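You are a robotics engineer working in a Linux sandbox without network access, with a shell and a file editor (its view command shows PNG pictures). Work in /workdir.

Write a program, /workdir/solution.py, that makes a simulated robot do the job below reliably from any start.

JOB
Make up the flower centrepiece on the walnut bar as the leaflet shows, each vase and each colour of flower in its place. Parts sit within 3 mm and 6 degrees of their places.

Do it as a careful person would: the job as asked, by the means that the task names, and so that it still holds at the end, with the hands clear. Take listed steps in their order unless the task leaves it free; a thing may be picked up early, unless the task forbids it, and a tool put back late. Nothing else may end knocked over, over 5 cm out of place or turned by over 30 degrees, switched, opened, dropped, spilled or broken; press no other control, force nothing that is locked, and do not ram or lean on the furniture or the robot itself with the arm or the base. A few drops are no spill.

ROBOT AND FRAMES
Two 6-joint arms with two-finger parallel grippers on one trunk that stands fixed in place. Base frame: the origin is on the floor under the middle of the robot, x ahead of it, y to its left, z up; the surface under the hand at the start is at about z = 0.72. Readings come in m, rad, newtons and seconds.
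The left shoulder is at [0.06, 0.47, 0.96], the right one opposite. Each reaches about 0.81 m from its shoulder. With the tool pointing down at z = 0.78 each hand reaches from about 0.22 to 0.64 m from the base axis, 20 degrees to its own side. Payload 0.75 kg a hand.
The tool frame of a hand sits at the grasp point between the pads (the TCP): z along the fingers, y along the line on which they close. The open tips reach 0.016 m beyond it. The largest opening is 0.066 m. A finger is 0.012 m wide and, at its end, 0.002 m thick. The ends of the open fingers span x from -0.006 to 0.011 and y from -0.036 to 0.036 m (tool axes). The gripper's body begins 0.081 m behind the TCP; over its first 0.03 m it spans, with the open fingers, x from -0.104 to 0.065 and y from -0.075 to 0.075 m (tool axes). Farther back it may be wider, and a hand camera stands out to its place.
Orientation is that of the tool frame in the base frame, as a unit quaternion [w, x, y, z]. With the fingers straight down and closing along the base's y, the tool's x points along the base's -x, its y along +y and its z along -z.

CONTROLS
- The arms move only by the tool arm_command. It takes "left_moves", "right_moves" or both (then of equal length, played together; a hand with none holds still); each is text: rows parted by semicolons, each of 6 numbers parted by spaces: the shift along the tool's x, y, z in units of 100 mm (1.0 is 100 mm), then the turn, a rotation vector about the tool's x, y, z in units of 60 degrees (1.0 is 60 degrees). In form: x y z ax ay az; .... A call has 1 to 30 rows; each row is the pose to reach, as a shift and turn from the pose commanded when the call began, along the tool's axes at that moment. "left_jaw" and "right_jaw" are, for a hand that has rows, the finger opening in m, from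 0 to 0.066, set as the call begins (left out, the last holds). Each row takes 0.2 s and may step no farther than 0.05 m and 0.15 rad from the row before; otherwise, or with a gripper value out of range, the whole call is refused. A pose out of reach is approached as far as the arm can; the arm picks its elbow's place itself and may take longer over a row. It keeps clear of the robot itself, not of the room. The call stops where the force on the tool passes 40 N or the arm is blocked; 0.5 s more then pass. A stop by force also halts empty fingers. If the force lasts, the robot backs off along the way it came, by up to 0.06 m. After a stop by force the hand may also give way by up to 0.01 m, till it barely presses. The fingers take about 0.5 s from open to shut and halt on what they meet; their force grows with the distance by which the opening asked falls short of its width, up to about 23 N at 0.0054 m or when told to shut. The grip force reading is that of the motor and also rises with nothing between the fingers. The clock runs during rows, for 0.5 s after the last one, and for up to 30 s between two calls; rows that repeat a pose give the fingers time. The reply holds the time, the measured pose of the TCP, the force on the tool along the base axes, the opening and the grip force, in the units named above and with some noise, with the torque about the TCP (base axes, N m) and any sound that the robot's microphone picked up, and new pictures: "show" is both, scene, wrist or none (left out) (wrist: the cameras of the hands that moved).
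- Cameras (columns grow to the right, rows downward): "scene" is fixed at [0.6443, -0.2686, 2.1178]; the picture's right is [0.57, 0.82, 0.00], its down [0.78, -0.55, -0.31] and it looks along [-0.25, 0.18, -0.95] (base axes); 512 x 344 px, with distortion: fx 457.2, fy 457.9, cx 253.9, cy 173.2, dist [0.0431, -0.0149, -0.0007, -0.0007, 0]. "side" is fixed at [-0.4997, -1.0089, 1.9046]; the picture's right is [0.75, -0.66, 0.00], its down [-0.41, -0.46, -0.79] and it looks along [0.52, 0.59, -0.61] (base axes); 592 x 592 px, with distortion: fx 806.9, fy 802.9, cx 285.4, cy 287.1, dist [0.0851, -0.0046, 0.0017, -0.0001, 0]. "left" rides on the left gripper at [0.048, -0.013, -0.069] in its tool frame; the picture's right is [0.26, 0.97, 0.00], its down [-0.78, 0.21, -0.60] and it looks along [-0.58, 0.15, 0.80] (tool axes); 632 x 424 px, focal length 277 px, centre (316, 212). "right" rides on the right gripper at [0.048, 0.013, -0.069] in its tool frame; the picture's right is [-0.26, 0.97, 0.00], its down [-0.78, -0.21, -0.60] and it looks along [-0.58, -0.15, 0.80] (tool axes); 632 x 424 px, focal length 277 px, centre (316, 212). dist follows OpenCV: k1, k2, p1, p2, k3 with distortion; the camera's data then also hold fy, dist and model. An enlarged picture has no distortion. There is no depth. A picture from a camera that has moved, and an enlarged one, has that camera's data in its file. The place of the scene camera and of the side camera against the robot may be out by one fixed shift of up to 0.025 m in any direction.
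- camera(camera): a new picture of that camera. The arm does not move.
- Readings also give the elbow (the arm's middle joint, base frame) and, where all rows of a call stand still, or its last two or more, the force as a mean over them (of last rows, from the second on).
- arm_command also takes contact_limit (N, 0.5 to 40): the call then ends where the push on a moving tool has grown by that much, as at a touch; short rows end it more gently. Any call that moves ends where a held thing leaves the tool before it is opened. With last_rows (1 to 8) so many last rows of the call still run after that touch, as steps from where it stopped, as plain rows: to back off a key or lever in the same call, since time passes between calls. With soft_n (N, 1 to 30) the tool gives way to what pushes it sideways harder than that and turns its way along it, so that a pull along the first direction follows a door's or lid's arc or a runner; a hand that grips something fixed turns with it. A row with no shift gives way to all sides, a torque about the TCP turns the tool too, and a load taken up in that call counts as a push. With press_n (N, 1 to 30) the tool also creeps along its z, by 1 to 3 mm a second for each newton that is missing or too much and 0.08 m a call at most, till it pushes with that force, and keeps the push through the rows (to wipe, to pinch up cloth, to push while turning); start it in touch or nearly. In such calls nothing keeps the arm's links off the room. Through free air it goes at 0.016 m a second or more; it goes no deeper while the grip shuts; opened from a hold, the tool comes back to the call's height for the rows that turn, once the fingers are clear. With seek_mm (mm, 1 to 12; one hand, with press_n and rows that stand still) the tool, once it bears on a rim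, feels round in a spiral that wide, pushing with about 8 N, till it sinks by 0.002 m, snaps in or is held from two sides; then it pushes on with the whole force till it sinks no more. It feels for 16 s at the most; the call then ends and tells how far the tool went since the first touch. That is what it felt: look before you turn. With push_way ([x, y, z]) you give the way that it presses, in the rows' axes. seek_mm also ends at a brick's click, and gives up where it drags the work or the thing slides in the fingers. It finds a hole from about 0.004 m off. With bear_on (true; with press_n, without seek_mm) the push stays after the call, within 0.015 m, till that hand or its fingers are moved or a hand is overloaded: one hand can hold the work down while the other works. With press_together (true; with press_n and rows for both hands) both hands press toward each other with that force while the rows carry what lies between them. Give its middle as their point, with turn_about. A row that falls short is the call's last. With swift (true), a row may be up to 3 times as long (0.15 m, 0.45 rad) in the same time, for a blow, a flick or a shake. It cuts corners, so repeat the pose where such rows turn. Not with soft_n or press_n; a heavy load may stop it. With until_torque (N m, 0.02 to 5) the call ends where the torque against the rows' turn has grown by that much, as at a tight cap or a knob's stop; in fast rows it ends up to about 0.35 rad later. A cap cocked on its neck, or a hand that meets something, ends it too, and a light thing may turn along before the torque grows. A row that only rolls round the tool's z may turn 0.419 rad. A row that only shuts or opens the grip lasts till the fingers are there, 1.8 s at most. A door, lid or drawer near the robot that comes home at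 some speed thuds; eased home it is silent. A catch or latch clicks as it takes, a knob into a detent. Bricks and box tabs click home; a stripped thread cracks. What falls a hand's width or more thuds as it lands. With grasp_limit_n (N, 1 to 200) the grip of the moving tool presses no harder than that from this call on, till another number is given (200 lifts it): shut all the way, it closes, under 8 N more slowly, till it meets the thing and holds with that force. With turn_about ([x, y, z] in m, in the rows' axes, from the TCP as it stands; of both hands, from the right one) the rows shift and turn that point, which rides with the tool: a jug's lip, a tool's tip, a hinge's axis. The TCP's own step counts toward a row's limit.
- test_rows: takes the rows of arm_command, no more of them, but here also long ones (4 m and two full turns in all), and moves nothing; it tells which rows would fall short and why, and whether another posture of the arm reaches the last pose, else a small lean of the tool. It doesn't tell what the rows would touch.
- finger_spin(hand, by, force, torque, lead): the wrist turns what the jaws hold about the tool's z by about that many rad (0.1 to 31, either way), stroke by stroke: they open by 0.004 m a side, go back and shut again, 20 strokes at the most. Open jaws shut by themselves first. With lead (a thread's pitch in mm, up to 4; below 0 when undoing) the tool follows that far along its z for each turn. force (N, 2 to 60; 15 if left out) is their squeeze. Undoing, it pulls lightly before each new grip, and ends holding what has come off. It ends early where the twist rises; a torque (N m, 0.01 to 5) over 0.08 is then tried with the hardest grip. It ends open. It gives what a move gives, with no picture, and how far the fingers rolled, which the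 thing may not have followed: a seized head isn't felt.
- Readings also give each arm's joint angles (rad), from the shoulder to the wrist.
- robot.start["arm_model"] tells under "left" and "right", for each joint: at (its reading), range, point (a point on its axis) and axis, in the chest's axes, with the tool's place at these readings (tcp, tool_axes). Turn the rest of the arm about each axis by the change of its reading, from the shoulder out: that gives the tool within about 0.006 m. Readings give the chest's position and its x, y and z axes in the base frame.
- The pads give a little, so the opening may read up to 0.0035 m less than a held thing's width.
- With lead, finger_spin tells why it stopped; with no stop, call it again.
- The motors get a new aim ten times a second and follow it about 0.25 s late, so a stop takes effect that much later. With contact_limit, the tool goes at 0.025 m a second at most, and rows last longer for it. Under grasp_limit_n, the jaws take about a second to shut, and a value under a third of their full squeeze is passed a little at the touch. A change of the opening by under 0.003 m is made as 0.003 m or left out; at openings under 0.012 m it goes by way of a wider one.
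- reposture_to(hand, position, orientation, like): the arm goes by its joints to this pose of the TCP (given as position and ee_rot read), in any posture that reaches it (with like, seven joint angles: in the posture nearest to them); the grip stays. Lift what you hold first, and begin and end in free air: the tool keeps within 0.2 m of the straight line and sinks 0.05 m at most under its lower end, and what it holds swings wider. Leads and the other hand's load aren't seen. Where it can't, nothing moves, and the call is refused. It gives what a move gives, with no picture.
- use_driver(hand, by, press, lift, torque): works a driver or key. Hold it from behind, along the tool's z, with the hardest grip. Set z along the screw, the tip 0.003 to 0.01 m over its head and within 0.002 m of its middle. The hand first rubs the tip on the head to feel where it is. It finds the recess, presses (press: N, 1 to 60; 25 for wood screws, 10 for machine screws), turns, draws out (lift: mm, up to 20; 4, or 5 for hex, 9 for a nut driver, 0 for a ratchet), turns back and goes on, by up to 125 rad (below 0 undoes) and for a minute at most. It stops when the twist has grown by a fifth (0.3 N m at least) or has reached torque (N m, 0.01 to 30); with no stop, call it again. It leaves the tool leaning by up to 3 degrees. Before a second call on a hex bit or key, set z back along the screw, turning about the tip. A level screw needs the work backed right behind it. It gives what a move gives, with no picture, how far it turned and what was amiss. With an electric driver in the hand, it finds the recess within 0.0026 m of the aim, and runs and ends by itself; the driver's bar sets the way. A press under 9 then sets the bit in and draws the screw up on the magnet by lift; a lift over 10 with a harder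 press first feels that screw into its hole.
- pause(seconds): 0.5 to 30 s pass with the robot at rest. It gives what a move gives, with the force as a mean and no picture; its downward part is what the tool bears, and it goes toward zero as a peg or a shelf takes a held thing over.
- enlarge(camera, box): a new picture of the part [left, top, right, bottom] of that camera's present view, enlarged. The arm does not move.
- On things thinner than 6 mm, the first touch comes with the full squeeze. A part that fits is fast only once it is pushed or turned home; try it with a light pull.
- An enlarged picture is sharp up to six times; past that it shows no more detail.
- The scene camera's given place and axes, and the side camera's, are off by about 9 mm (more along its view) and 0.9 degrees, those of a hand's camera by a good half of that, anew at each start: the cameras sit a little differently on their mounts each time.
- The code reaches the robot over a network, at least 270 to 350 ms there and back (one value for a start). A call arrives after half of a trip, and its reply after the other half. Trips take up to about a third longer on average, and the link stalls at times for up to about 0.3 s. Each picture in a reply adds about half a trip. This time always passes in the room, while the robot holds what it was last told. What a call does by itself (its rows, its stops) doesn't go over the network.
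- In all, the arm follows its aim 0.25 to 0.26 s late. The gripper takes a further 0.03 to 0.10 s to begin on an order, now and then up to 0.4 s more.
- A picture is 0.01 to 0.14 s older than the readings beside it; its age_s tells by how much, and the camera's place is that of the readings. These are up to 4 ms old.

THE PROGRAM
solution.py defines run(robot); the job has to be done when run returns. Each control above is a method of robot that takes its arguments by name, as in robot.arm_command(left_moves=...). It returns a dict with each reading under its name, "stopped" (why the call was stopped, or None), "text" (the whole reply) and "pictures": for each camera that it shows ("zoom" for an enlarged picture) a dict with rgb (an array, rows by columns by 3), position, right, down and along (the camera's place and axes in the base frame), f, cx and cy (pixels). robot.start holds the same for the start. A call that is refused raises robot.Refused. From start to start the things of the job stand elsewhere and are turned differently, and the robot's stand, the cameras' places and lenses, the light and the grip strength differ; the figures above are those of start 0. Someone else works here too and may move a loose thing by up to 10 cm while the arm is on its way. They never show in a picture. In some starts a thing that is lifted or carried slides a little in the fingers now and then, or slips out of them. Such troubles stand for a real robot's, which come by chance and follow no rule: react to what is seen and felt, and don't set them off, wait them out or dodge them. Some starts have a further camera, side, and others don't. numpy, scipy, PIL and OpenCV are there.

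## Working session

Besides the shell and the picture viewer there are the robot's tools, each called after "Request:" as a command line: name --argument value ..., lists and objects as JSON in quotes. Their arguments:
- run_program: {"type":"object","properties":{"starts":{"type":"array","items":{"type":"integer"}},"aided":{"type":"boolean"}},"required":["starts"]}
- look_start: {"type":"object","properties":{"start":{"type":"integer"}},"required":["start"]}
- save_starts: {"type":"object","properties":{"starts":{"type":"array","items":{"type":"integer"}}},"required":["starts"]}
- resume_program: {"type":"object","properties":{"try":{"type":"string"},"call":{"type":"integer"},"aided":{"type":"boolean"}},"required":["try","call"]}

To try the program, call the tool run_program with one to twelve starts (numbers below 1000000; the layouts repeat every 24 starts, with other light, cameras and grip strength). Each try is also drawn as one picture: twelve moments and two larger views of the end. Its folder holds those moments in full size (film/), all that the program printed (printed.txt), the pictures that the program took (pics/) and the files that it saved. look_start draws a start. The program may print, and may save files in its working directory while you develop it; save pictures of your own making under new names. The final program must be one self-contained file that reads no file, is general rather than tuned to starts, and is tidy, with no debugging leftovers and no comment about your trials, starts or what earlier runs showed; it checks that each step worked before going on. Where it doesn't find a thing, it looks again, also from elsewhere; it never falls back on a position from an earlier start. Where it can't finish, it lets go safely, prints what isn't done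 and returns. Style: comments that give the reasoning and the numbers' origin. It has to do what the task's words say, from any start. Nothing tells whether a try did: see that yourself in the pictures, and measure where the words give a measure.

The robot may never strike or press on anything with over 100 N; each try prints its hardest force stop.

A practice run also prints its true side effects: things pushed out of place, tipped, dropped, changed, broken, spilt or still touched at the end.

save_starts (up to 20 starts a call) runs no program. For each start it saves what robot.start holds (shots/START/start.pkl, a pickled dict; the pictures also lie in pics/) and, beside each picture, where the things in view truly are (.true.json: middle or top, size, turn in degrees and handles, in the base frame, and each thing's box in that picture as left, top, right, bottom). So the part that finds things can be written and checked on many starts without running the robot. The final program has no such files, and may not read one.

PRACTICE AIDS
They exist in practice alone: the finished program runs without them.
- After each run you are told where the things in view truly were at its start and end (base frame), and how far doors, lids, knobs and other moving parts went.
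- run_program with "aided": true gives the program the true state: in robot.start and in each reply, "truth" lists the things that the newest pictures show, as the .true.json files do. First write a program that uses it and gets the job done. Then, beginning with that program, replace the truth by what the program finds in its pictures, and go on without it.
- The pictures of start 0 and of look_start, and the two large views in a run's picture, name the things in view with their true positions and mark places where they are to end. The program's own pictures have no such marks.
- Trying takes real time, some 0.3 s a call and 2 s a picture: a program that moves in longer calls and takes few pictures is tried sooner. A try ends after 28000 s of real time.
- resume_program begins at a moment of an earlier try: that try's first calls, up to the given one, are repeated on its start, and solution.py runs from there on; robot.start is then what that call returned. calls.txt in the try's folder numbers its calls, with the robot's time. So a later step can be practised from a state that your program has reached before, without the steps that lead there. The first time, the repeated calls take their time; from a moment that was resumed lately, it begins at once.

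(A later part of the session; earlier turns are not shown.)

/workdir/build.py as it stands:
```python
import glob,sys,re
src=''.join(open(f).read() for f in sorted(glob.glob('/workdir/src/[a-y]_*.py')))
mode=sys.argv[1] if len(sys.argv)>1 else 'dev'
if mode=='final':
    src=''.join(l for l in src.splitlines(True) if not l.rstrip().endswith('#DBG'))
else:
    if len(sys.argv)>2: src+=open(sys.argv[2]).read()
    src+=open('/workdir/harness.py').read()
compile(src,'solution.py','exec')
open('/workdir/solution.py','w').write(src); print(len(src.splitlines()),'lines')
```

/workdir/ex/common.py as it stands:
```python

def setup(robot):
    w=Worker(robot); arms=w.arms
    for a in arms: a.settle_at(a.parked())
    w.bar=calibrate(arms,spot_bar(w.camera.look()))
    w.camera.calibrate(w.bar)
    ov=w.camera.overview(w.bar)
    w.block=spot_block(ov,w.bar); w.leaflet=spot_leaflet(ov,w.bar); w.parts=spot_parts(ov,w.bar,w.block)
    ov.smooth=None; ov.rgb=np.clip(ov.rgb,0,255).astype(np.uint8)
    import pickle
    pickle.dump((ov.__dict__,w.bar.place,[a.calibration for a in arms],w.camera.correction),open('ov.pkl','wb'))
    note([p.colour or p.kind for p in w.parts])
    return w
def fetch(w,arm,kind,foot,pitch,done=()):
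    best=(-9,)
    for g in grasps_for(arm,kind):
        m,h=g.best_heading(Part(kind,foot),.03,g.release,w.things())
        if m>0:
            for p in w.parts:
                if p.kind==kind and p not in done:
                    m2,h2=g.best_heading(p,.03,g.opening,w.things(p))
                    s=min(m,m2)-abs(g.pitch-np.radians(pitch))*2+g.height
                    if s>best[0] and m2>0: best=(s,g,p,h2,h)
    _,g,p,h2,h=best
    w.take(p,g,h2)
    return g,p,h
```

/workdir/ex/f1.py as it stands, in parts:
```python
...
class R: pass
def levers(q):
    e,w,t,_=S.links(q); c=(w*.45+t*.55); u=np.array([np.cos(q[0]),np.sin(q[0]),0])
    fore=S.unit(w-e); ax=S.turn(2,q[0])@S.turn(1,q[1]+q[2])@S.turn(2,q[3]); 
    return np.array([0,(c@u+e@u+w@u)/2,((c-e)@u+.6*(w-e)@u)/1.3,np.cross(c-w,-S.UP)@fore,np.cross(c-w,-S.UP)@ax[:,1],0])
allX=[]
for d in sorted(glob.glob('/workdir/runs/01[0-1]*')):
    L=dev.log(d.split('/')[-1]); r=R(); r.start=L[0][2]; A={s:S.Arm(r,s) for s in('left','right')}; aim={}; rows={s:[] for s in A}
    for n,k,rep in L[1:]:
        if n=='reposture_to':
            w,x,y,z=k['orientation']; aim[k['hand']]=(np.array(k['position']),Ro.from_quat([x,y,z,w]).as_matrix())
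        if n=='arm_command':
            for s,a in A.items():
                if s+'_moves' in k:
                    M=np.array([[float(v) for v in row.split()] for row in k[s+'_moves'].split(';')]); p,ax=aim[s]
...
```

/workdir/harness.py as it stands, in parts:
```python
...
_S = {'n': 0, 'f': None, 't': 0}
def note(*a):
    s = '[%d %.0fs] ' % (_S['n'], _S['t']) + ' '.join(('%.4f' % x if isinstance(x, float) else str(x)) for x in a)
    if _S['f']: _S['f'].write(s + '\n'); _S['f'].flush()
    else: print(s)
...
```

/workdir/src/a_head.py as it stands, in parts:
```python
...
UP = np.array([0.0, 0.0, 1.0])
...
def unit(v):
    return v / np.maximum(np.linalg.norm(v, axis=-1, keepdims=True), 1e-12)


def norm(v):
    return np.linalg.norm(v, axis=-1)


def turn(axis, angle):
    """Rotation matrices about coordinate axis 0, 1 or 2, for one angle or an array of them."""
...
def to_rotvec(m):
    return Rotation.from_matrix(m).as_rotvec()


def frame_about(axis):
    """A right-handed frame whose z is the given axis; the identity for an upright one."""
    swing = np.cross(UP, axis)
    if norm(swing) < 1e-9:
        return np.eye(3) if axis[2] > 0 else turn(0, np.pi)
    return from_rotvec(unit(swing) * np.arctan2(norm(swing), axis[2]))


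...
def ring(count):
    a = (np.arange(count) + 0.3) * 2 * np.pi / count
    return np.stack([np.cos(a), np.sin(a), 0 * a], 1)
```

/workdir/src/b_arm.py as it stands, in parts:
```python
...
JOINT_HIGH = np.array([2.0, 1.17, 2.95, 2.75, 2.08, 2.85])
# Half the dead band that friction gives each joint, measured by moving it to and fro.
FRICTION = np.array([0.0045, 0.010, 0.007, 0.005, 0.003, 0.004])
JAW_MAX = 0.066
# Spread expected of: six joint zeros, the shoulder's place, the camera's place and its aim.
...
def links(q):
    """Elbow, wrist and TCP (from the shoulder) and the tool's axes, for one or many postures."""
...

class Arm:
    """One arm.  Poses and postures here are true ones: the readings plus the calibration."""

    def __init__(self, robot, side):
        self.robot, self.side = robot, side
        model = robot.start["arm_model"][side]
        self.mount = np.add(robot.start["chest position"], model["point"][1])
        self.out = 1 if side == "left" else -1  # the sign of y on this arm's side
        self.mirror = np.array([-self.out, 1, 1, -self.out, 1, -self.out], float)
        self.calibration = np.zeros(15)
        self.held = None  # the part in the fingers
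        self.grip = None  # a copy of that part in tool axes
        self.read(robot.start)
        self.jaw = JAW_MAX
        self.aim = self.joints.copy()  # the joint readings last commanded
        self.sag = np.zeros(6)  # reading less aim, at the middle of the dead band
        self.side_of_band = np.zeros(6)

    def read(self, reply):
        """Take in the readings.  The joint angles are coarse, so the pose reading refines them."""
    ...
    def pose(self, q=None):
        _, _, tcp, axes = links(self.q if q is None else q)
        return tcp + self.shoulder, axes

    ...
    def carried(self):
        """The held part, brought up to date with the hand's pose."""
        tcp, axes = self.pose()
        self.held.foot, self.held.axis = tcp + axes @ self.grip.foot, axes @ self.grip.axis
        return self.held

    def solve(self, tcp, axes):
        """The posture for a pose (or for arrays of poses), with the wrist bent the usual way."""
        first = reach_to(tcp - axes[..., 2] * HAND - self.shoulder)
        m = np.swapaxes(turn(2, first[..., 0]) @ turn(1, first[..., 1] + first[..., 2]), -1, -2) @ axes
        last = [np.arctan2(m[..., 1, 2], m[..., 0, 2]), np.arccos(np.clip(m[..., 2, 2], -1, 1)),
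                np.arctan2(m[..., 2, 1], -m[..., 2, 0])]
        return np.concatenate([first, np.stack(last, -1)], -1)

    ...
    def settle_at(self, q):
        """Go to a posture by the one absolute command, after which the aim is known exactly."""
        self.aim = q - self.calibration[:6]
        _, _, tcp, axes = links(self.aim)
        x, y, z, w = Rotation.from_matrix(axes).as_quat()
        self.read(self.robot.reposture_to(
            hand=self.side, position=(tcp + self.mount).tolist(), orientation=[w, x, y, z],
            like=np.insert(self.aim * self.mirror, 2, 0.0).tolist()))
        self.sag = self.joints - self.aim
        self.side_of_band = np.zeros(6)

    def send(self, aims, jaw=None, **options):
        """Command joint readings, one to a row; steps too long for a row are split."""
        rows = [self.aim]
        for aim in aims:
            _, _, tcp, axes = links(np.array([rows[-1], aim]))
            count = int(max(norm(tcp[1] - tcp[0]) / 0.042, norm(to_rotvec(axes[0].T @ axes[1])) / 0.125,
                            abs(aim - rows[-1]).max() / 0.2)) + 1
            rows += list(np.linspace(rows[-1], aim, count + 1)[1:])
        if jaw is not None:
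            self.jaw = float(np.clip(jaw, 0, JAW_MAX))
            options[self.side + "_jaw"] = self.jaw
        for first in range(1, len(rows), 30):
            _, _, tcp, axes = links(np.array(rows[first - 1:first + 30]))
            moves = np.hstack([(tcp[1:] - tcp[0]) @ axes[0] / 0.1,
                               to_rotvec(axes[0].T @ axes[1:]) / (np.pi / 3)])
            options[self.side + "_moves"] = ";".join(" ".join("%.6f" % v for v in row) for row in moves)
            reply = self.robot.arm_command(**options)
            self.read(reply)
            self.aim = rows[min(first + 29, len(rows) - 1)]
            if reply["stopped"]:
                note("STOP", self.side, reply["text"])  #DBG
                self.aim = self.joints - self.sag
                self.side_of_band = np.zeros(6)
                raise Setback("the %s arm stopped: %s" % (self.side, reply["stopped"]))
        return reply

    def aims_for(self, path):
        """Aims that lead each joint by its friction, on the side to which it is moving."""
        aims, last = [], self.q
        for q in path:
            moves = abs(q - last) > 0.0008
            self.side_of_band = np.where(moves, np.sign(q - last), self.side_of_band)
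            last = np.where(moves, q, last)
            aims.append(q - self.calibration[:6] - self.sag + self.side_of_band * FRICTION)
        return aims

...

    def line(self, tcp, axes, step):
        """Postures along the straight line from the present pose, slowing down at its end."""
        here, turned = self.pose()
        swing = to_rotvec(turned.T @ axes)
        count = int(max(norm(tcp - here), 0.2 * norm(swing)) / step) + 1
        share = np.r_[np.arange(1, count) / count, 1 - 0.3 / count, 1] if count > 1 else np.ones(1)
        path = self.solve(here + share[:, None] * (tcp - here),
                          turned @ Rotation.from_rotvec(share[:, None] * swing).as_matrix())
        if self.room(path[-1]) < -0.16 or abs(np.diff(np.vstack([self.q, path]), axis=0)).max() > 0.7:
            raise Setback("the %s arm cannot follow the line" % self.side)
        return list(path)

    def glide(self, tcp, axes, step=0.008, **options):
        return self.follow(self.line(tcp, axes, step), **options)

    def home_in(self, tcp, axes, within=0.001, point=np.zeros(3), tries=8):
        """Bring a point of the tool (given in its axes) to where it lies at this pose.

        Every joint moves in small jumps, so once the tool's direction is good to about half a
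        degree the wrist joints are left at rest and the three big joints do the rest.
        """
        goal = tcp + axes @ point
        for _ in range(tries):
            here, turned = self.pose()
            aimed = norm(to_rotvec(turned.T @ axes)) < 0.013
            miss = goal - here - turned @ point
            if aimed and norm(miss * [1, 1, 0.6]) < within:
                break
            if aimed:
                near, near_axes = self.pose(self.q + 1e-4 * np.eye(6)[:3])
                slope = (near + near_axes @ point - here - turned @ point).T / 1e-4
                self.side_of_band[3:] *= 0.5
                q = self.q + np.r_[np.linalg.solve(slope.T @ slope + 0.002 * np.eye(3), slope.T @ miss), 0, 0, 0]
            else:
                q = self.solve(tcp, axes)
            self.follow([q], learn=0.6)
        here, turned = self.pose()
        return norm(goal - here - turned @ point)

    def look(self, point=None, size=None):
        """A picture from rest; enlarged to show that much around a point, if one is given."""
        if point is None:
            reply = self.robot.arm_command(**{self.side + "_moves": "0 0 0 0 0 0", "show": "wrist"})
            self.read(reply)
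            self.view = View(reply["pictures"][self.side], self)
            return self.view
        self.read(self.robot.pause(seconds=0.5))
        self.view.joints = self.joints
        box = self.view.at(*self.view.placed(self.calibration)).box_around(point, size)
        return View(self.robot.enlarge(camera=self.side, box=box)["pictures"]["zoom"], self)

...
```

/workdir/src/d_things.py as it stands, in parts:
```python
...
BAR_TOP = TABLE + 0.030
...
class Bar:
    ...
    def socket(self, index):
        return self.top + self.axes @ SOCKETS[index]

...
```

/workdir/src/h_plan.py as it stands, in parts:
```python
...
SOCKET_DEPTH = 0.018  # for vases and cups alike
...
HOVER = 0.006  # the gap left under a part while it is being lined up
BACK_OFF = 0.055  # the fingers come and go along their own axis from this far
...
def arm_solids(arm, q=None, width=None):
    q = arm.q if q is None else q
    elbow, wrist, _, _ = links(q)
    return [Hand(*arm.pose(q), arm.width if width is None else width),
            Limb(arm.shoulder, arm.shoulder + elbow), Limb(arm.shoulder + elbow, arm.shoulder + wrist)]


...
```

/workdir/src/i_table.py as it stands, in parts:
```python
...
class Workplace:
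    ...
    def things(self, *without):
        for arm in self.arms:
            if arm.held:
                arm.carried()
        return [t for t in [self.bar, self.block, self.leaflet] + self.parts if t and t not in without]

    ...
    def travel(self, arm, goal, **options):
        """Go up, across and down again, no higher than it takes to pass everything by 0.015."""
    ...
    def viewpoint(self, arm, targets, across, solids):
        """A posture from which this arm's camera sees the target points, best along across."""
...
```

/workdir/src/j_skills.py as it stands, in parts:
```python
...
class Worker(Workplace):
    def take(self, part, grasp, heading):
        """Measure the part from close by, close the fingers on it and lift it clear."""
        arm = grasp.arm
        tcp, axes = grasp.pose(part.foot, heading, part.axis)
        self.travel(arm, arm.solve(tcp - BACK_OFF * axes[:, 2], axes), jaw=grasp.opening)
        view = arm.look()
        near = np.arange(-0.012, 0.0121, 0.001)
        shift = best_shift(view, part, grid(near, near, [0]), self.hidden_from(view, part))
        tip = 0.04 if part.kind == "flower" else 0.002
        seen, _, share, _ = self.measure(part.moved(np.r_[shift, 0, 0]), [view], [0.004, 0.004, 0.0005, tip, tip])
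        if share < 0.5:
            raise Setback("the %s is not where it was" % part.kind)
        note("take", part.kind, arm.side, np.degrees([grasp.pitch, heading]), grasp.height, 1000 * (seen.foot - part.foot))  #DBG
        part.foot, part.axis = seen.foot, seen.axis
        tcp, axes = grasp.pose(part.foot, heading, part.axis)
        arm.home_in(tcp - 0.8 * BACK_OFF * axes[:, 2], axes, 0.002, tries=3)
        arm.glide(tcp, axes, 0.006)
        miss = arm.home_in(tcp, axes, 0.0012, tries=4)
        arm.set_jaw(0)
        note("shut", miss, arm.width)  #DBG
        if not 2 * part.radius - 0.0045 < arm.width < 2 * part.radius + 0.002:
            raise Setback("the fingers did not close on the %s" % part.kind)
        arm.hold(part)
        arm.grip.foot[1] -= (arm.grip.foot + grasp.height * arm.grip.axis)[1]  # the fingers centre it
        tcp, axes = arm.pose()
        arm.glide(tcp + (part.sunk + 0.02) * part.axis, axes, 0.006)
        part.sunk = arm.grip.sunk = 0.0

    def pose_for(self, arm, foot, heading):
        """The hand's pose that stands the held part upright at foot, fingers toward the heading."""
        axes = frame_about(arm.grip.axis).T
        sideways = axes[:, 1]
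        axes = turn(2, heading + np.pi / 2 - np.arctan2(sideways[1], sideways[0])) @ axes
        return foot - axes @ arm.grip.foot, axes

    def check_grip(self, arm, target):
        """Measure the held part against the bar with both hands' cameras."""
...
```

View /workdir/v/m.png

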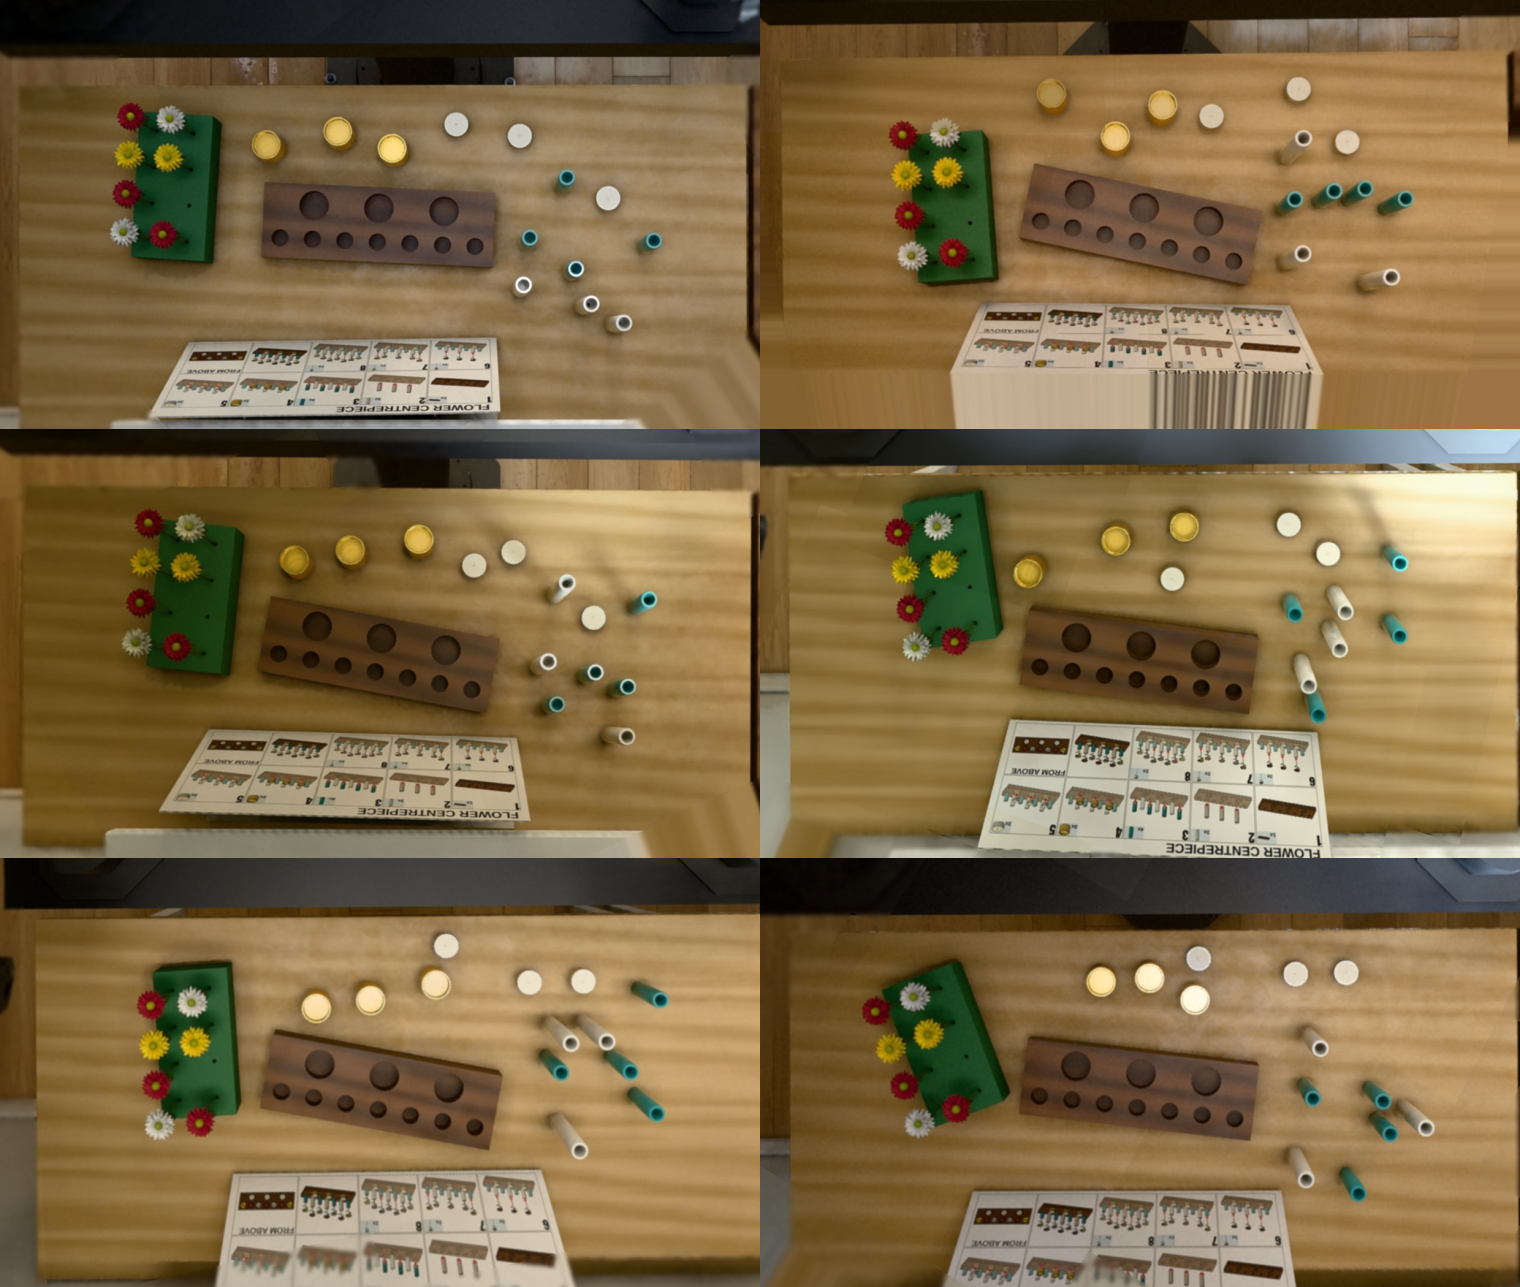

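```bash
cd /workdir && python3 - <<'E'
import re
s=open('src/b_arm.py').read()
s=s.replace('''# Half the dead band that friction gives each joint, measured by moving it to and fro.
FRICTION = np.array([0.0045, 0.010, 0.007, 0.005, 0.003, 0.004])
''','''# A soft joint comes to rest off its aim: it sags under the weight beyond it, and friction holds it
# anywhere within a band.  Fitted to the readings, each as a fixed part and a part per metre of lever.
SAG = np.array([[0, 0.0006, 0.0041, 0, 0, 0], [0, 0.0347, 0.016, 0.1035, 0.0735, 0]])
HALF_BAND = np.array([[0.0049, 0.0026, 0, 0.0027, 0.0016, 0.0059], [0, 0.0193, 0.026, 0, 0.0317, 0]])
''')
s=s.replace('''class Arm:
''','''def levers(q):
    """The lever that the weight has on each joint in one posture."""
    elbow, wrist, tcp, _ = links(q)
    hand = 0.45 * wrist + 0.55 * tcp
    out = turn(2, q[0])[:, 0]
    rolled = turn(2, q[0]) @ turn(1, q[1] + q[2]) @ turn(2, q[3])
    twist = np.cross(UP, hand - wrist) @ rolled
    return np.array([0, (elbow + wrist + hand) @ out / 2, (hand + 0.6 * wrist - 1.6 * elbow) @ out / 1.3,
                     twist[2], twist[1], 0])


class Arm:
''')
s=s.replace('''        self.sag = np.zeros(6)  # reading less aim, at the middle of the dead band
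        self.side_of_band = np.zeros(6)
''','''        self.lead = np.zeros(6)  # where the aim lies in each joint's band: -1 to 1
        self.trim = np.zeros((6, 2))  # what has been learned of each joint's sag and band
        self.doubt = np.tile(np.diag([0.004, 0.002]) ** 2, (6, 1, 1))  # and its covariance
''')
s=s.replace('''        self.sag = self.joints - self.aim
        self.side_of_band = np.zeros(6)

    def send''','''        self.lead = np.zeros(6)

    def send''')
s=s.replace('''                self.aim = self.joints - self.sag
                self.side_of_band = np.zeros(6)
''','''                self.lead = np.zeros(6)
                self.aim = self.joints - self.give(self.q)
''')
a=s.index('    def aims_for'); b=s.index('    def line(')
s=s[:a]+'''    def give(self, q):
        """By how much the readings will differ from the aim in this posture, with the present lead."""
        lever = levers(q)
        band = HALF_BAND[0] + HALF_BAND[1] * abs(lever) + self.trim[:, 1]
        return SAG[0] + SAG[1] * lever + self.trim[:, 0] - self.lead * band

    def follow(self, path, free=True, **options):
        """Follow postures.  A joint that has to move is led by its friction; one that has not is
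        aimed at the middle of its band, where nothing shakes it loose."""
        start = last = self.q
        self.lead, aims = np.zeros(6), []
        for q in path:
            moves = abs(q - last) > 0.0007
            self.lead = np.where(moves, np.sign(q - last), self.lead)
            last = np.where(moves, q, last)
            aims.append(q - self.calibration[:6] - self.give(q))
        reply = self.send(aims, **options)
        self.doubt += np.diag([0.0008, 0.0004]) ** 2 + np.diag([0.008, 0.002]) ** 2 * min(norm(last - start), 1)
        if free:  # nothing was touched, so the miss tells of the joints that moved (a Kalman step)
            seen = np.stack([abs(self.lead), -self.lead], 1)
            spread = np.einsum("jab,jb->ja", self.doubt, seen)
            gain = spread / (np.sum(spread * seen, 1, keepdims=True) + 0.0018 ** 2)
            self.trim += gain * np.clip(self.q - path[-1], -0.02, 0.02)[:, None]
            self.trim = np.clip(self.trim, [-0.04, -0.003], [0.04, 0.008])
            self.doubt -= gain[:, :, None] * spread[:, None]
        return reply

'''+s[b:]
a=s.index('    def home_in'); b=s.index('    def look(')
s=s[:a]+'''    def home_in(self, tcp, axes, within=0.001, point=np.zeros(3), tries=10):
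        """Bring a point of the tool (given in its axes) to where it lies at this pose.

        within is the miss allowed: one number, or three for outward, sideways and upward.  Every
        joint moves in small jumps, so as few as possible are stirred: the wrist only if the
        direction is off by 0.7 degrees, the waist only for a sideways miss, and so on.
        """
        goal = tcp + axes @ point
        for left in range(tries, -1, -1):
            here, turned = self.pose()
            miss = goal - here - turned @ point
            off = abs(miss @ turn(2, self.q[0])) > within
            aimed = norm(to_rotvec(turned.T @ axes)) < (0.012 if 2 * left > tries else 0.025)
            if left == 0 or aimed and not off.any():
                return not off.any()
            if aimed:
                near, near_axes = self.pose(self.q + 1e-4 * np.eye(6)[:3])
                slope = (near + near_axes @ point - here - turned @ point).T / 1e-4
                slope *= [off[1], off[0] | off[2], off[0] | off[2]]
                q = self.q + np.r_[np.linalg.solve(slope.T @ slope + 0.001 * np.eye(3), slope.T @ miss), 0, 0, 0]
            else:
                q = self.solve(tcp, axes)
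            self.follow([q])

'''+s[b:]
open('src/b_arm.py','w').write(s)
s=open('src/j_skills.py').read()
s=s.replace("arm.home_in(tcp - 0.8 * BACK_OFF * axes[:, 2], axes, 0.002, tries=3)","arm.home_in(tcp - 0.8 * BACK_OFF * axes[:, 2], axes, 0.002, tries=3)")
s=s.replace('''    def pose_for(self, arm, foot, heading):
        """The hand's pose that stands the held part upright at foot, fingers toward the heading."""''','''    def pose_for(self, arm, foot, heading, axis=UP):
        """The hand's pose that stands the held part at foot, with the fingers toward the heading."""''')
s=s.replace("axes = turn(2, heading + np.pi / 2 - np.arctan2(sideways[1], sideways[0])) @ axes","axes = frame_about(axis) @ turn(2, heading + np.pi / 2 - np.arctan2(sideways[1], sideways[0])) @ axes")
open('src/j_skills.py','w').write(s)
E
cat ex/common.py > ex/t6.py; cat >> ex/t6.py <<'E'
def run(robot):
    w=setup(robot); arm,obs=w.arms; k=1
    pitch=[0,30,55][int(abs(w.bar.place[2])*1e4)%3]
    g,p,h=fetch(w,arm,'tall',w.bar.socket(k)-SOCKET_DEPTH*UP,pitch)
    sock=w.bar.socket(k); q=arm.solve(*w.pose_for(arm,sock+HOVER*UP,h))
    w.travel(arm,arm.solve(*w.pose_for(arm,sock+.02*UP,h)))
    w.travel(obs,w.viewpoint(obs,sock+ring(8)*.013+.006*UP,h+np.pi/2,w.things(p)+arm_solids(arm,q)))
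    obs.look(); res={}
    F=turn(2,np.arctan2(*(sock-arm.shoulder)[1::-1]))
    def state(tag):
        c=arm.carried(); note(tag,'foot',(1000*(c.foot-w.bar.socket(k))@F).round(1),'tilt',np.degrees(c.axis@F)[:2].round(1))
    for it in range(16):
        sg=(1,-1)[it%2]; pre=(.005,.009)[it//2%2]; way=sg*F[:,0]; axis=unit(UP+.12*way)
        note('--- trial',it,sg,pre)
        arm.glide(*w.pose_for(arm,w.bar.socket(k)+.010*UP,h,axis),.004); state('hover')
        w.check_grip(arm,k); note('grip',1000*arm.grip.foot,np.degrees(arm.grip.axis),'bar',1000*w.bar.place)
        s=w.bar.socket(k); n0=_S['n']
        ok=arm.home_in(*w.pose_for(arm,s+.005*UP-.0028*way,h,axis),[.001,.0005,.0015],arm.grip.foot,14); state('home %d %d'%(ok,_S['n']-n0))
        tcp,axes=arm.pose(); z=arm.carried().foot[2]-s[2]
        d=np.array([[0,0,0]]); 
        A=[tcp-UP*(z+pre)*f for f in (.2,.4,.6,.8,1,1)]+[tcp-UP*(z+pre)+way*.0055*f for f in np.linspace(.1,1,10)]
        arm.follow(list(arm.solve(np.array(A),np.broadcast_to(axes,(len(A),3,3)))),free=False); state('slid')
        z1=arm.carried().foot[2]-s[2]
        if z1<-.002:
            arm.glide(*w.pose_for(arm,s-.012*UP+.0005*way,h),.002,free=False); state('upright')
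        z2=arm.carried().foot[2]-s[2]
        res.setdefault((sg,pre),[]).append((round(1000*z1),round(1000*z2)))
        tcp,axes=arm.pose(); arm.glide(tcp+(BAR_TOP+.012-arm.carried().foot[2])*arm.carried().axis,axes,.003); state('out')
    print(round(np.degrees(g.pitch)),res)
E
python3 build.py dev ex/t6.py
```

```text
1382 lines
```

Request:
run_program --starts '[11,12,13,19]'

```text
start 11: the program ran to its end; ended at 504 s after 238 calls; force stops 0; side effects: centre tall1 is still touched; picture: runs/015_start11/film.png
truly, at the start (base frame, m): walnut bar middle [0.481, -0.033, 0.735], turned -100.0 degrees; short bud vase middle [0.532, 0.351, 0.757], turned -103.0 degrees; chrysanthemum middle [0.368, -0.295, 0.795], turned -96.0 degrees; tall bud vase middle [0.607, 0.341, 0.772], turned -115.0 degrees; chrysanthemum middle [0.419, -0.358, 0.795], turned -96.0 degrees; short bud vase middle [0.399, 0.383, 0.757], turned -76.0 degrees; chrysanthemum middle [0.312, -0.289, 0.795], turned -96.0 degrees; tall bud vase middle [0.38, 0.252, 0.772], turned -58.0 degrees; chrysanthemum middle [0.306, -0.347, 0.795], turned -96.0 degrees; short bud vase middle [0.511, 0.302, 0.757], turned -56.0 degrees; chrysanthemum middle [0.476, -0.364, 0.795], turned -96.0 degrees; tall bud vase middle [0.497, 0.225, 0.772], turned -54.0 degrees; chrysanthemum middle [0.482, -0.306, 0.795], turned -96.0 degrees; short bud vase middle [0.56, 0.244, 0.757], turned -120.0 degrees; chrysanthemum middle [0.363, -0.353, 0.795], turned -96.0 degrees; candle cup middle [0.299, 0.031, 0.737], turned -114.0 degrees
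truly, at the end (base frame, m): walnut bar middle [0.479, -0.032, 0.735], turned -100.0 degrees; short bud vase middle [0.532, 0.351, 0.757], turned -103.0 degrees; chrysanthemum middle [0.368, -0.295, 0.795], turned -96.0 degrees; tall bud vase middle [0.514, 0.065, 0.814], turned -115.0 degrees; chrysanthemum middle [0.419, -0.358, 0.795], turned -96.0 degrees; short bud vase middle [0.399, 0.383, 0.757], turned -76.0 degrees; chrysanthemum middle [0.312, -0.289, 0.795], turned -96.0 degrees; tall bud vase middle [0.38, 0.252, 0.772], turned -58.0 degrees; chrysanthemum middle [0.306, -0.347, 0.795], turned -96.0 degrees; short bud vase middle [0.511, 0.302, 0.757], turned -56.0 degrees; chrysanthemum middle [0.476, -0.364, 0.795], turned -96.0 degrees; tall bud vase middle [0.497, 0.225, 0.772], turned -54.0 degrees; chrysanthemum middle [0.482, -0.306, 0.795], turned -96.0 degrees; short bud vase middle [0.56, 0.244, 0.757], turned -120.0 degrees; chrysanthemum middle [0.363, -0.353, 0.795], turned -96.0 degrees; candle cup middle [0.299, 0.031, 0.737], turned -114.0 degrees
30 {(1, 0.005): [(-6, -12), (-5, -11), (-6, -11), (-6, -10)], (-1, 0.005): [(-4, -12), (-2, -2), (-2, -2), (-1, -1)], (1, 0.009): [(-7, -9), (-9, -9), (-9, -10), (-9, -10)], (-1, 0.009): [(-3, -12), (-2, -10), (-2, -10), (3, 3)]}

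start 12: the program ran to its end; ended at 450 s after 217 calls; force stops 0; side effects: centre tall3 is still touched; picture: runs/015_start12/film.png
truly, at the start (base frame, m): walnut bar middle [0.502, -0.041, 0.735], turned -98.0 degrees; short bud vase middle [0.448, 0.365, 0.757], turned -94.0 degrees; chrysanthemum middle [0.32, -0.316, 0.795], turned -82.0 degrees; tall bud vase middle [0.402, 0.277, 0.772], turned -72.0 degrees; chrysanthemum middle [0.385, -0.366, 0.795], turned -82.0 degrees; short bud vase middle [0.336, 0.366, 0.757], turned -90.0 degrees; chrysanthemum middle [0.264, -0.324, 0.795], turned -82.0 degrees; tall bud vase middle [0.459, 0.267, 0.772], turned -73.0 degrees; chrysanthemum middle [0.272, -0.382, 0.795], turned -82.0 degrees; short bud vase middle [0.57, 0.239, 0.757], turned -108.0 degrees; chrysanthemum middle [0.441, -0.357, 0.795], turned -82.0 degrees; tall bud vase middle [0.513, 0.221, 0.772], turned -85.0 degrees; chrysanthemum middle [0.433, -0.3, 0.795], turned -82.0 degrees; short bud vase middle [0.414, 0.204, 0.757], turned -109.0 degrees; chrysanthemum middle [0.328, -0.374, 0.795], turned -82.0 degrees; candle cup middle [0.285, 0.032, 0.737], turned -119.0 degrees
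truly, at the end (base frame, m): walnut bar middle [0.502, -0.041, 0.735], turned -98.0 degrees; short bud vase middle [0.448, 0.365, 0.757], turned -94.0 degrees; chrysanthemum middle [0.32, -0.316, 0.795], turned -82.0 degrees; tall bud vase middle [0.402, 0.277, 0.772], turned -72.0 degrees; chrysanthemum middle [0.385, -0.366, 0.795], turned -82.0 degrees; short bud vase middle [0.336, 0.366, 0.757], turned -90.0 degrees; chrysanthemum middle [0.264, -0.324, 0.795], turned -82.0 degrees; tall bud vase middle [0.459, 0.267, 0.772], turned -73.0 degrees; chrysanthemum middle [0.272, -0.382, 0.795], turned -82.0 degrees; short bud vase middle [0.57, 0.239, 0.757], turned -108.0 degrees; chrysanthemum middle [0.441, -0.357, 0.795], turned -82.0 degrees; tall bud vase middle [0.543, 0.06, 0.812], turned -143.0 degrees; chrysanthemum middle [0.433, -0.3, 0.795], turned -82.0 degrees; short bud vase middle [0.414, 0.204, 0.757], turned -109.0 degrees; chrysanthemum middle [0.328, -0.374, 0.795], turned -82.0 degrees; candle cup middle [0.285, 0.032, 0.737], turned -119.0 degrees
55 {(1, 0.005): [(-5, -9), (-5, -10), (-5, -10), (-5, -12)], (-1, 0.005): [(-3, -12), (-3, -13), (-3, -10), (-3, -13)], (1, 0.009): [(-10, -11), (-1, -1), (-7, -8), (-9, -12)], (-1, 0.009): [(-3, -12), (0, 0), (-4, -12), (-3, -13)]}

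start 13: the program ran to its end; ended at 458 s after 229 calls; force stops 0; side effects: centre tall3 is still touched; picture: runs/015_start13/film.png
truly, at the start (base frame, m): walnut bar middle [0.48, -0.052, 0.735], turned -101.0 degrees; short bud vase middle [0.499, 0.363, 0.757], turned -68.0 degrees; chrysanthemum middle [0.366, -0.32, 0.795], turned -87.0 degrees; tall bud vase middle [0.379, 0.276, 0.772], turned -129.0 degrees; chrysanthemum middle [0.426, -0.374, 0.795], turned -87.0 degrees; short bud vase middle [0.326, 0.37, 0.757], turned -117.0 degrees; chrysanthemum middle [0.309, -0.323, 0.795], turned -87.0 degrees; tall bud vase middle [0.381, 0.223, 0.772], turned -128.0 degrees; chrysanthemum middle [0.312, -0.381, 0.795], turned -87.0 degrees; short bud vase middle [0.435, 0.324, 0.757], turned -106.0 degrees; chrysanthemum middle [0.483, -0.371, 0.795], turned -87.0 degrees; tall bud vase middle [0.539, 0.235, 0.772], turned -119.0 degrees; chrysanthemum middle [0.479, -0.313, 0.795], turned -87.0 degrees; short bud vase middle [0.435, 0.218, 0.757], turned -70.0 degrees; chrysanthemum middle [0.369, -0.377, 0.795], turned -87.0 degrees; candle cup middle [0.309, 0.035, 0.737], turned -88.0 degrees
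truly, at the end (base frame, m): walnut bar middle [0.48, -0.052, 0.735], turned -101.0 degrees; short bud vase middle [0.499, 0.363, 0.757], turned -68.0 degrees; chrysanthemum middle [0.366, -0.32, 0.795], turned -87.0 degrees; tall bud vase middle [0.379, 0.276, 0.772], turned -129.0 degrees; chrysanthemum middle [0.426, -0.374, 0.795], turned -87.0 degrees; short bud vase middle [0.326, 0.37, 0.757], turned -117.0 degrees; chrysanthemum middle [0.309, -0.323, 0.795], turned -87.0 degrees; tall bud vase middle [0.381, 0.223, 0.772], turned -128.0 degrees; chrysanthemum middle [0.312, -0.381, 0.795], turned -87.0 degrees; short bud vase middle [0.435, 0.324, 0.757], turned -106.0 degrees; chrysanthemum middle [0.483, -0.371, 0.795], turned -87.0 degrees; tall bud vase middle [0.525, 0.053, 0.823], turned 110.0 degrees; chrysanthemum middle [0.479, -0.313, 0.795], turned -87.0 degrees; short bud vase middle [0.435, 0.218, 0.757], turned -70.0 degrees; chrysanthemum middle [0.369, -0.377, 0.795], turned -87.0 degrees; candle cup middle [0.309, 0.035, 0.737], turned -88.0 degrees
55 {(1, 0.005): [(-2, -2), (-1, -1), (-2, -1), (-3, -5)], (-1, 0.005): [(2, 2), (2, 2), (1, 1), (-2, -6)], (1, 0.009): [(-3, -1), (-3, -1), (-5, -3), (-9, -7)], (-1, 0.009): [(0, 0), (0, 0), (-2, -6), (-4, -9)]}

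start 19: the program ran to its end; ended at 483 s after 235 calls; force stops 0; side effects: centre tall2 is still touched; picture: runs/015_start19/film.png
truly, at the start (base frame, m): walnut bar middle [0.457, -0.043, 0.735], turned -97.0 degrees; short bud vase middle [0.465, 0.331, 0.757], turned -88.0 degrees; chrysanthemum middle [0.346, -0.333, 0.795], turned -70.0 degrees; tall bud vase middle [0.496, 0.385, 0.772], turned -98.0 degrees; chrysanthemum middle [0.419, -0.368, 0.795], turned -70.0 degrees; short bud vase middle [0.515, 0.342, 0.757], turned -86.0 degrees; chrysanthemum middle [0.292, -0.353, 0.795], turned -70.0 degrees; tall bud vase middle [0.571, 0.208, 0.772], turned -101.0 degrees; chrysanthemum middle [0.313, -0.408, 0.795], turned -70.0 degrees; short bud vase middle [0.605, 0.293, 0.757], turned -59.0 degrees; chrysanthemum middle [0.473, -0.348, 0.795], turned -70.0 degrees; tall bud vase middle [0.378, 0.23, 0.772], turned -126.0 degrees; chrysanthemum middle [0.453, -0.294, 0.795], turned -70.0 degrees; short bud vase middle [0.46, 0.224, 0.757], turned -78.0 degrees; chrysanthemum middle [0.366, -0.388, 0.795], turned -70.0 degrees; candle cup middle [0.315, 0.047, 0.737], turned -77.0 degrees
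truly, at the end (base frame, m): walnut bar middle [0.457, -0.043, 0.735], turned -97.0 degrees; short bud vase middle [0.465, 0.331, 0.757], turned -88.0 degrees; chrysanthemum middle [0.346, -0.333, 0.795], turned -70.0 degrees; tall bud vase middle [0.496, 0.385, 0.772], turned -98.0 degrees; chrysanthemum middle [0.419, -0.368, 0.795], turned -70.0 degrees; short bud vase middle [0.515, 0.342, 0.757], turned -86.0 degrees; chrysanthemum middle [0.292, -0.353, 0.795], turned -70.0 degrees; tall bud vase middle [0.498, 0.056, 0.813], turned -117.0 degrees; chrysanthemum middle [0.313, -0.408, 0.795], turned -70.0 degrees; short bud vase middle [0.605, 0.293, 0.757], turned -59.0 degrees; chrysanthemum middle [0.473, -0.348, 0.795], turned -70.0 degrees; tall bud vase middle [0.378, 0.23, 0.772], turned -126.0 degrees; chrysanthemum middle [0.453, -0.294, 0.795], turned -70.0 degrees; short bud vase middle [0.46, 0.224, 0.757], turned -78.0 degrees; chrysanthemum middle [0.366, -0.388, 0.795], turned -70.0 degrees; candle cup middle [0.315, 0.047, 0.737], turned -77.0 degrees
CRASH .py", line 272, in glide
    return self.follow(self.line(tcp, axes, step), **options)
                       ~~~~~~~~~^^^^^^^^^^^^^^^^^
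  File "solution.py", line 268, in line
    raise Setback("the %s arm cannot follow the line" % self.side)
<run_path>.Setback: the left arm cannot follow the line
```

```bash
cd /workdir; for s in 11 13; do echo == $s; grep -v -e travel -e 'measure' runs/015_start$s/notes.txt | sed -n '/trial 0/,/trial 6/p' | cut -c1-150; done; grep -v -e travel runs/015_start19/notes.txt | grep -B22 Traceback | cut -c1-200
```

```text
== 11
[63 158s] --- trial 0 1 0.0050
[64 160s] hover foot [ 1.4  1.8 11.2] tilt [6.5 0.1]
[67 163s] grip [41.6977  0.7376 78.2675] [-28.1099   0.4756 -49.9241] bar [  475.8275   -33.7518 -1754.8562]
[70 167s] home 1 3 foot [-2.5  0.4  5.6] tilt [6.9 0. ]
[71 171s] slid foot [ 2.9  0.6 -5.6] tilt [ 7.  -0.1]
[72 175s] upright foot [  2.1   0.6 -12.2] tilt [-0.5 -0.1]
[73 178s] out foot [ 0.9 -0.1 10.6] tilt [-0.2  0.1]
[73 178s] --- trial 1 -1 0.0050
[74 180s] hover foot [-1.2  0.9  7.8] tilt [-6.9 -0.1]
[77 183s] grip [42.8277  0.314  77.7883] [-28.9478   0.6398 -49.4411] bar [  475.9189   -33.9079 -1755.5681]
[79 186s] home 1 2 foot [ 2.5 -0.1  4.3] tilt [-6.9  0.1]
[80 190s] slid foot [-0.6  0.3 -4.5] tilt [-7. -0.]
[81 194s] upright foot [ -0.4  -0.8 -12.4] tilt [0.1 0.1]
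[82 197s] out foot [-0.4 -0.6 12.1] tilt [0.2 0. ]
[82 197s] --- trial 2 1 0.0090
[83 199s] hover foot [-0.6  0.1  9.2] tilt [ 6.8 -0.1]
[86 201s] grip [42.5449  0.5926 77.8904] [-28.6535   0.6812 -49.6117] bar [  475.7413   -33.8053 -1755.1467]
[90 207s] home 1 4 foot [-2.8 -0.   6.3] tilt [6.9 0.2]
[91 211s] slid foot [ 4.6  1.2 -6.6] tilt [6.5 0.1]
[92 214s] upright foot [ 2.9  0.7 -9.3] tilt [-0.5 -0.2]
[93 217s] out foot [ 3.5  0.3 14.1] tilt [-0.7 -0. ]
[93 217s] --- trial 3 -1 0.0090
[94 219s] hover foot [-0.5  0.3  7.9] tilt [-6.7  0. ]
[97 222s] grip [45.2574  0.1333 76.1424] [-30.9365   0.9383 -48.2168] bar [  475.977    -33.8151 -1755.7326]
[100 226s] home 1 3 foot [ 1.9 -0.4  4.8] tilt [-6.6 -0. ]
[101 230s] slid foot [ 0.7 -0.  -3.2] tilt [-7.8 -0.1]
[102 234s] upright foot [ -0.2   0.  -12.1] tilt [-0.1 -0. ]
[103 237s] out foot [ 0.  -0.3 13.4] tilt [-0.2  0.1]
[103 237s] --- trial 4 1 0.0050
[104 239s] hover foot [-0.3  0.6  9.1] tilt [ 6.9 -0.3]
[107 242s] grip [45.3952  0.3722 75.9066] [-30.9848   0.7112 -48.1897] bar [  475.8373   -33.864  -1754.9471]
[110 246s] home 1 3 foot [-3.6  0.3  5.1] tilt [ 6.8 -0.1]
[111 250s] slid foot [ 0.8 -0.3 -5.4] tilt [6.9 0. ]
[112 254s] upright foot [  1.7   0.  -10.8] tilt [-0.2  0.1]
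[113 256s] out foot [ 2.8 -0.7 12.2] tilt [-0.3  0.3]
[113 256s] --- trial 5 -1 0.0050
[114 259s] hover foot [0.2 1.5 9.9] tilt [-6.9 -0.2]
[117 261s] grip [46.4271  0.4746 75.8817] [-31.5608   0.9155 -47.8109] bar [  476.2546   -33.8724 -1755.9418]
[125 271s] home 1 8 foot [ 3.  -0.1  5.1] tilt [-6.8 -0.5]
[126 275s] slid foot [ 0.1  0.5 -2. ] tilt [-7.2 -0.7]
[127 277s] out foot [-3.2 -0.4 10.3] tilt [-6.7 -0.6]
[127 277s] --- trial 6 1 0.0090
== 13
[68 171s] --- trial 0 1 0.0050
[69 173s] hover foot [ 1.4  0.9 10.7] tilt [ 6.5 -0. ]
[72 176s] grip [71.4611 -0.6706 53.149 ] [-46.0688   0.9226 -34.0531] bar [  485.8076   -49.332  -1752.7898]
[77 182s] home 1 5 foot [-2.6 -0.4  5.3] tilt [6.8 0.2]
[78 186s] slid foot [ 5.  -5.2 -1.5] tilt [6.3 0.3]
[79 188s] out foot [ 6.9 -5.4 11.7] tilt [6.1 0.2]
[79 188s] --- trial 1 -1 0.0050
[80 191s] hover foot [ 1.1  1.8 10.2] tilt [-6.7  0. ]
[83 194s] grip [71.072   0.9028 53.7334] [-44.4163  -0.4519 -36.1911] bar [  485.7912   -49.7231 -1753.4721]
[84 196s] home 1 1 foot [2.2 0.  4.4] tilt [-7.   0.1]
[85 200s] slid foot [0.6 2.2 1.8] tilt [-7.7  0.1]
[86 201s] out foot [-3.8  0.4 10.8] tilt [-7.2  0.2]
[86 201s] --- trial 2 1 0.0090
[87 205s] hover foot [ 1.8 -0.4 11.8] tilt [ 6.6 -0. ]
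[90 208s] grip [71.8948 -0.4526 51.8997] [-45.0316   0.2837 -35.4243] bar [  485.674    -49.8833 -1753.9847]
[94 213s] home 1 4 foot [-2.1  0.   5.2] tilt [ 6.3 -0.1]
[95 217s] slid foot [ 6.1 -6.2 -2.6] tilt [6.  0.3]
[96 220s] upright foot [ 6.4 -4.5 -0.9] tilt [-1.1  0.1]
[97 222s] out foot [ 8.9 -3.3 14.6] tilt [-1.8 -0. ]
[97 222s] --- trial 3 -1 0.0090
[98 224s] hover foot [ 0.1 -0.7 10.8] tilt [-6.7  0.2]
[101 226s] grip [71.3211 -1.3277 53.3895] [-42.8754   1.5524 -37.975 ] bar [  485.8447   -49.7122 -1753.6322]
[103 229s] home 1 2 foot [ 1.9 -0.1  3.5] tilt [-6.6  0. ]
[104 233s] slid foot [ 2.6 -0.1  0.5] tilt [-8.1  0.2]
[105 235s] out foot [-0.5  0.4 10.8] tilt [-7.8 -0.1]
[105 235s] --- trial 4 1 0.0050
[106 239s] hover foot [0.4 0.1 9.7] tilt [6.6 0.1]
[109 241s] grip [71.3514  1.8462 51.347 ] [-43.0569  -1.3642 -37.7763] bar [  485.913    -49.3863 -1753.5662]
[111 244s] home 1 2 foot [-1.7 -0.3  5.2] tilt [6.9 0.3]
[112 248s] slid foot [ 3.8 -1.7 -1. ] tilt [6.6 0.2]
[113 250s] out foot [ 4.8 -2.2 13.3] tilt [6.5 0.2]
[113 250s] --- trial 5 -1 0.0050
[114 254s] hover foot [1.4 1.3 9.6] tilt [-7.2 -0.4]
[117 256s] grip [72.3013  3.2124 50.71  ] [-43.1636  -2.4453 -37.5996] bar [  485.9189   -49.7456 -1754.0447]
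[120 260s] home 1 3 foot [ 2.4 -0.4  5. ] tilt [-6.4  0.2]
[121 264s] slid foot [-0.3 -0.1  1.7] tilt [-7.2  0.3]
[122 266s] out foot [-3.1 -0.4 11.2] tilt [-6.6  0.3]
[122 266s] --- trial 6 1 0.0090
[204 418s] grip [54.2689 -0.6312 69.9109] [-36.8374  -0.5655 -43.8804] bar [  456.0569   -39.5957 -1686.429 ]
[207 422s] home 1 3 foot [-2.3  0.   6. ] tilt [6.8 0.5]
[208 426s] slid foot [ 2.6  0.  -4.2] tilt [7.  0.1]
[209 430s] upright foot [ 1.4  0.9 -9. ] tilt [-0.2 -0.5]
[210 432s] out foot [ 1.2  1.3 14.2] tilt [-0.3 -0.9]
[210 432s] --- trial 13 -1 0.0050
[211 434s] hover foot [-0.4  6.   8.8] tilt [-6.6 -0.8]
[214 437s] measure tall [(53, 70), (71, 90), (193, 203), (119, 129)] [-1.0157 -0.744   0.6319 20.8485 -7.2319  2.0507  2.2692  0.6119] [0.4181 0.3831 0.1703 2.1978 2.6402]
[214 437s] grip [54.7593 -2.3485 68.6289] [-37.7126  -0.0409 -43.1342] bar [  458.1076   -37.3265 -1685.8171]
[221 448s] home 1 7 foot [ 3.  -0.5  5.2] tilt [-6.9 -0.2]
[222 454s] slid foot [-5.7 -4.3 -5.7] tilt [-5.3  0.7]
[223 459s] upright foot [  0.   -3.1 -11.1] tilt [0.  0.2]
[224 462s] out foot [ 0.5 -5.6 12.8] tilt [0.  0.6]
[224 462s] --- trial 14 1 0.0090
[225 464s] hover foot [ 0.6 -3.2 10.8] tilt [6.7 0.4]
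[228 467s] measure tall [(58, 70), (75, 90), (171, 173), (122, 130)] [  0.8168   0.861   -0.7466 -15.7149   7.0888  -1.9523  -2.2557   0.2894] [0.416  0.3794 0.1686 2.3545 2.5937]
[228 467s] grip [54.5361 -0.8515 69.7862] [-37.0065  -0.3726 -43.74  ] bar [  456.1553   -39.5822 -1685.5277]
[232 472s] home 1 4 foot [-2.2 -0.1  4.9] tilt [6.8 0.1]
[233 476s] slid foot [ 1.3  0.1 -9.9] tilt [ 7.2 -0.3]
[234 480s] upright foot [  2.5   0.3 -10.1] tilt [-0.4 -0.1]
[235 483s] out foot [ 2.3  0.  11.9] tilt [-0.5 -0.1]
[235 483s] --- trial 15 -1 0.0090
[235 483s] Traceback (most recent call last):
```

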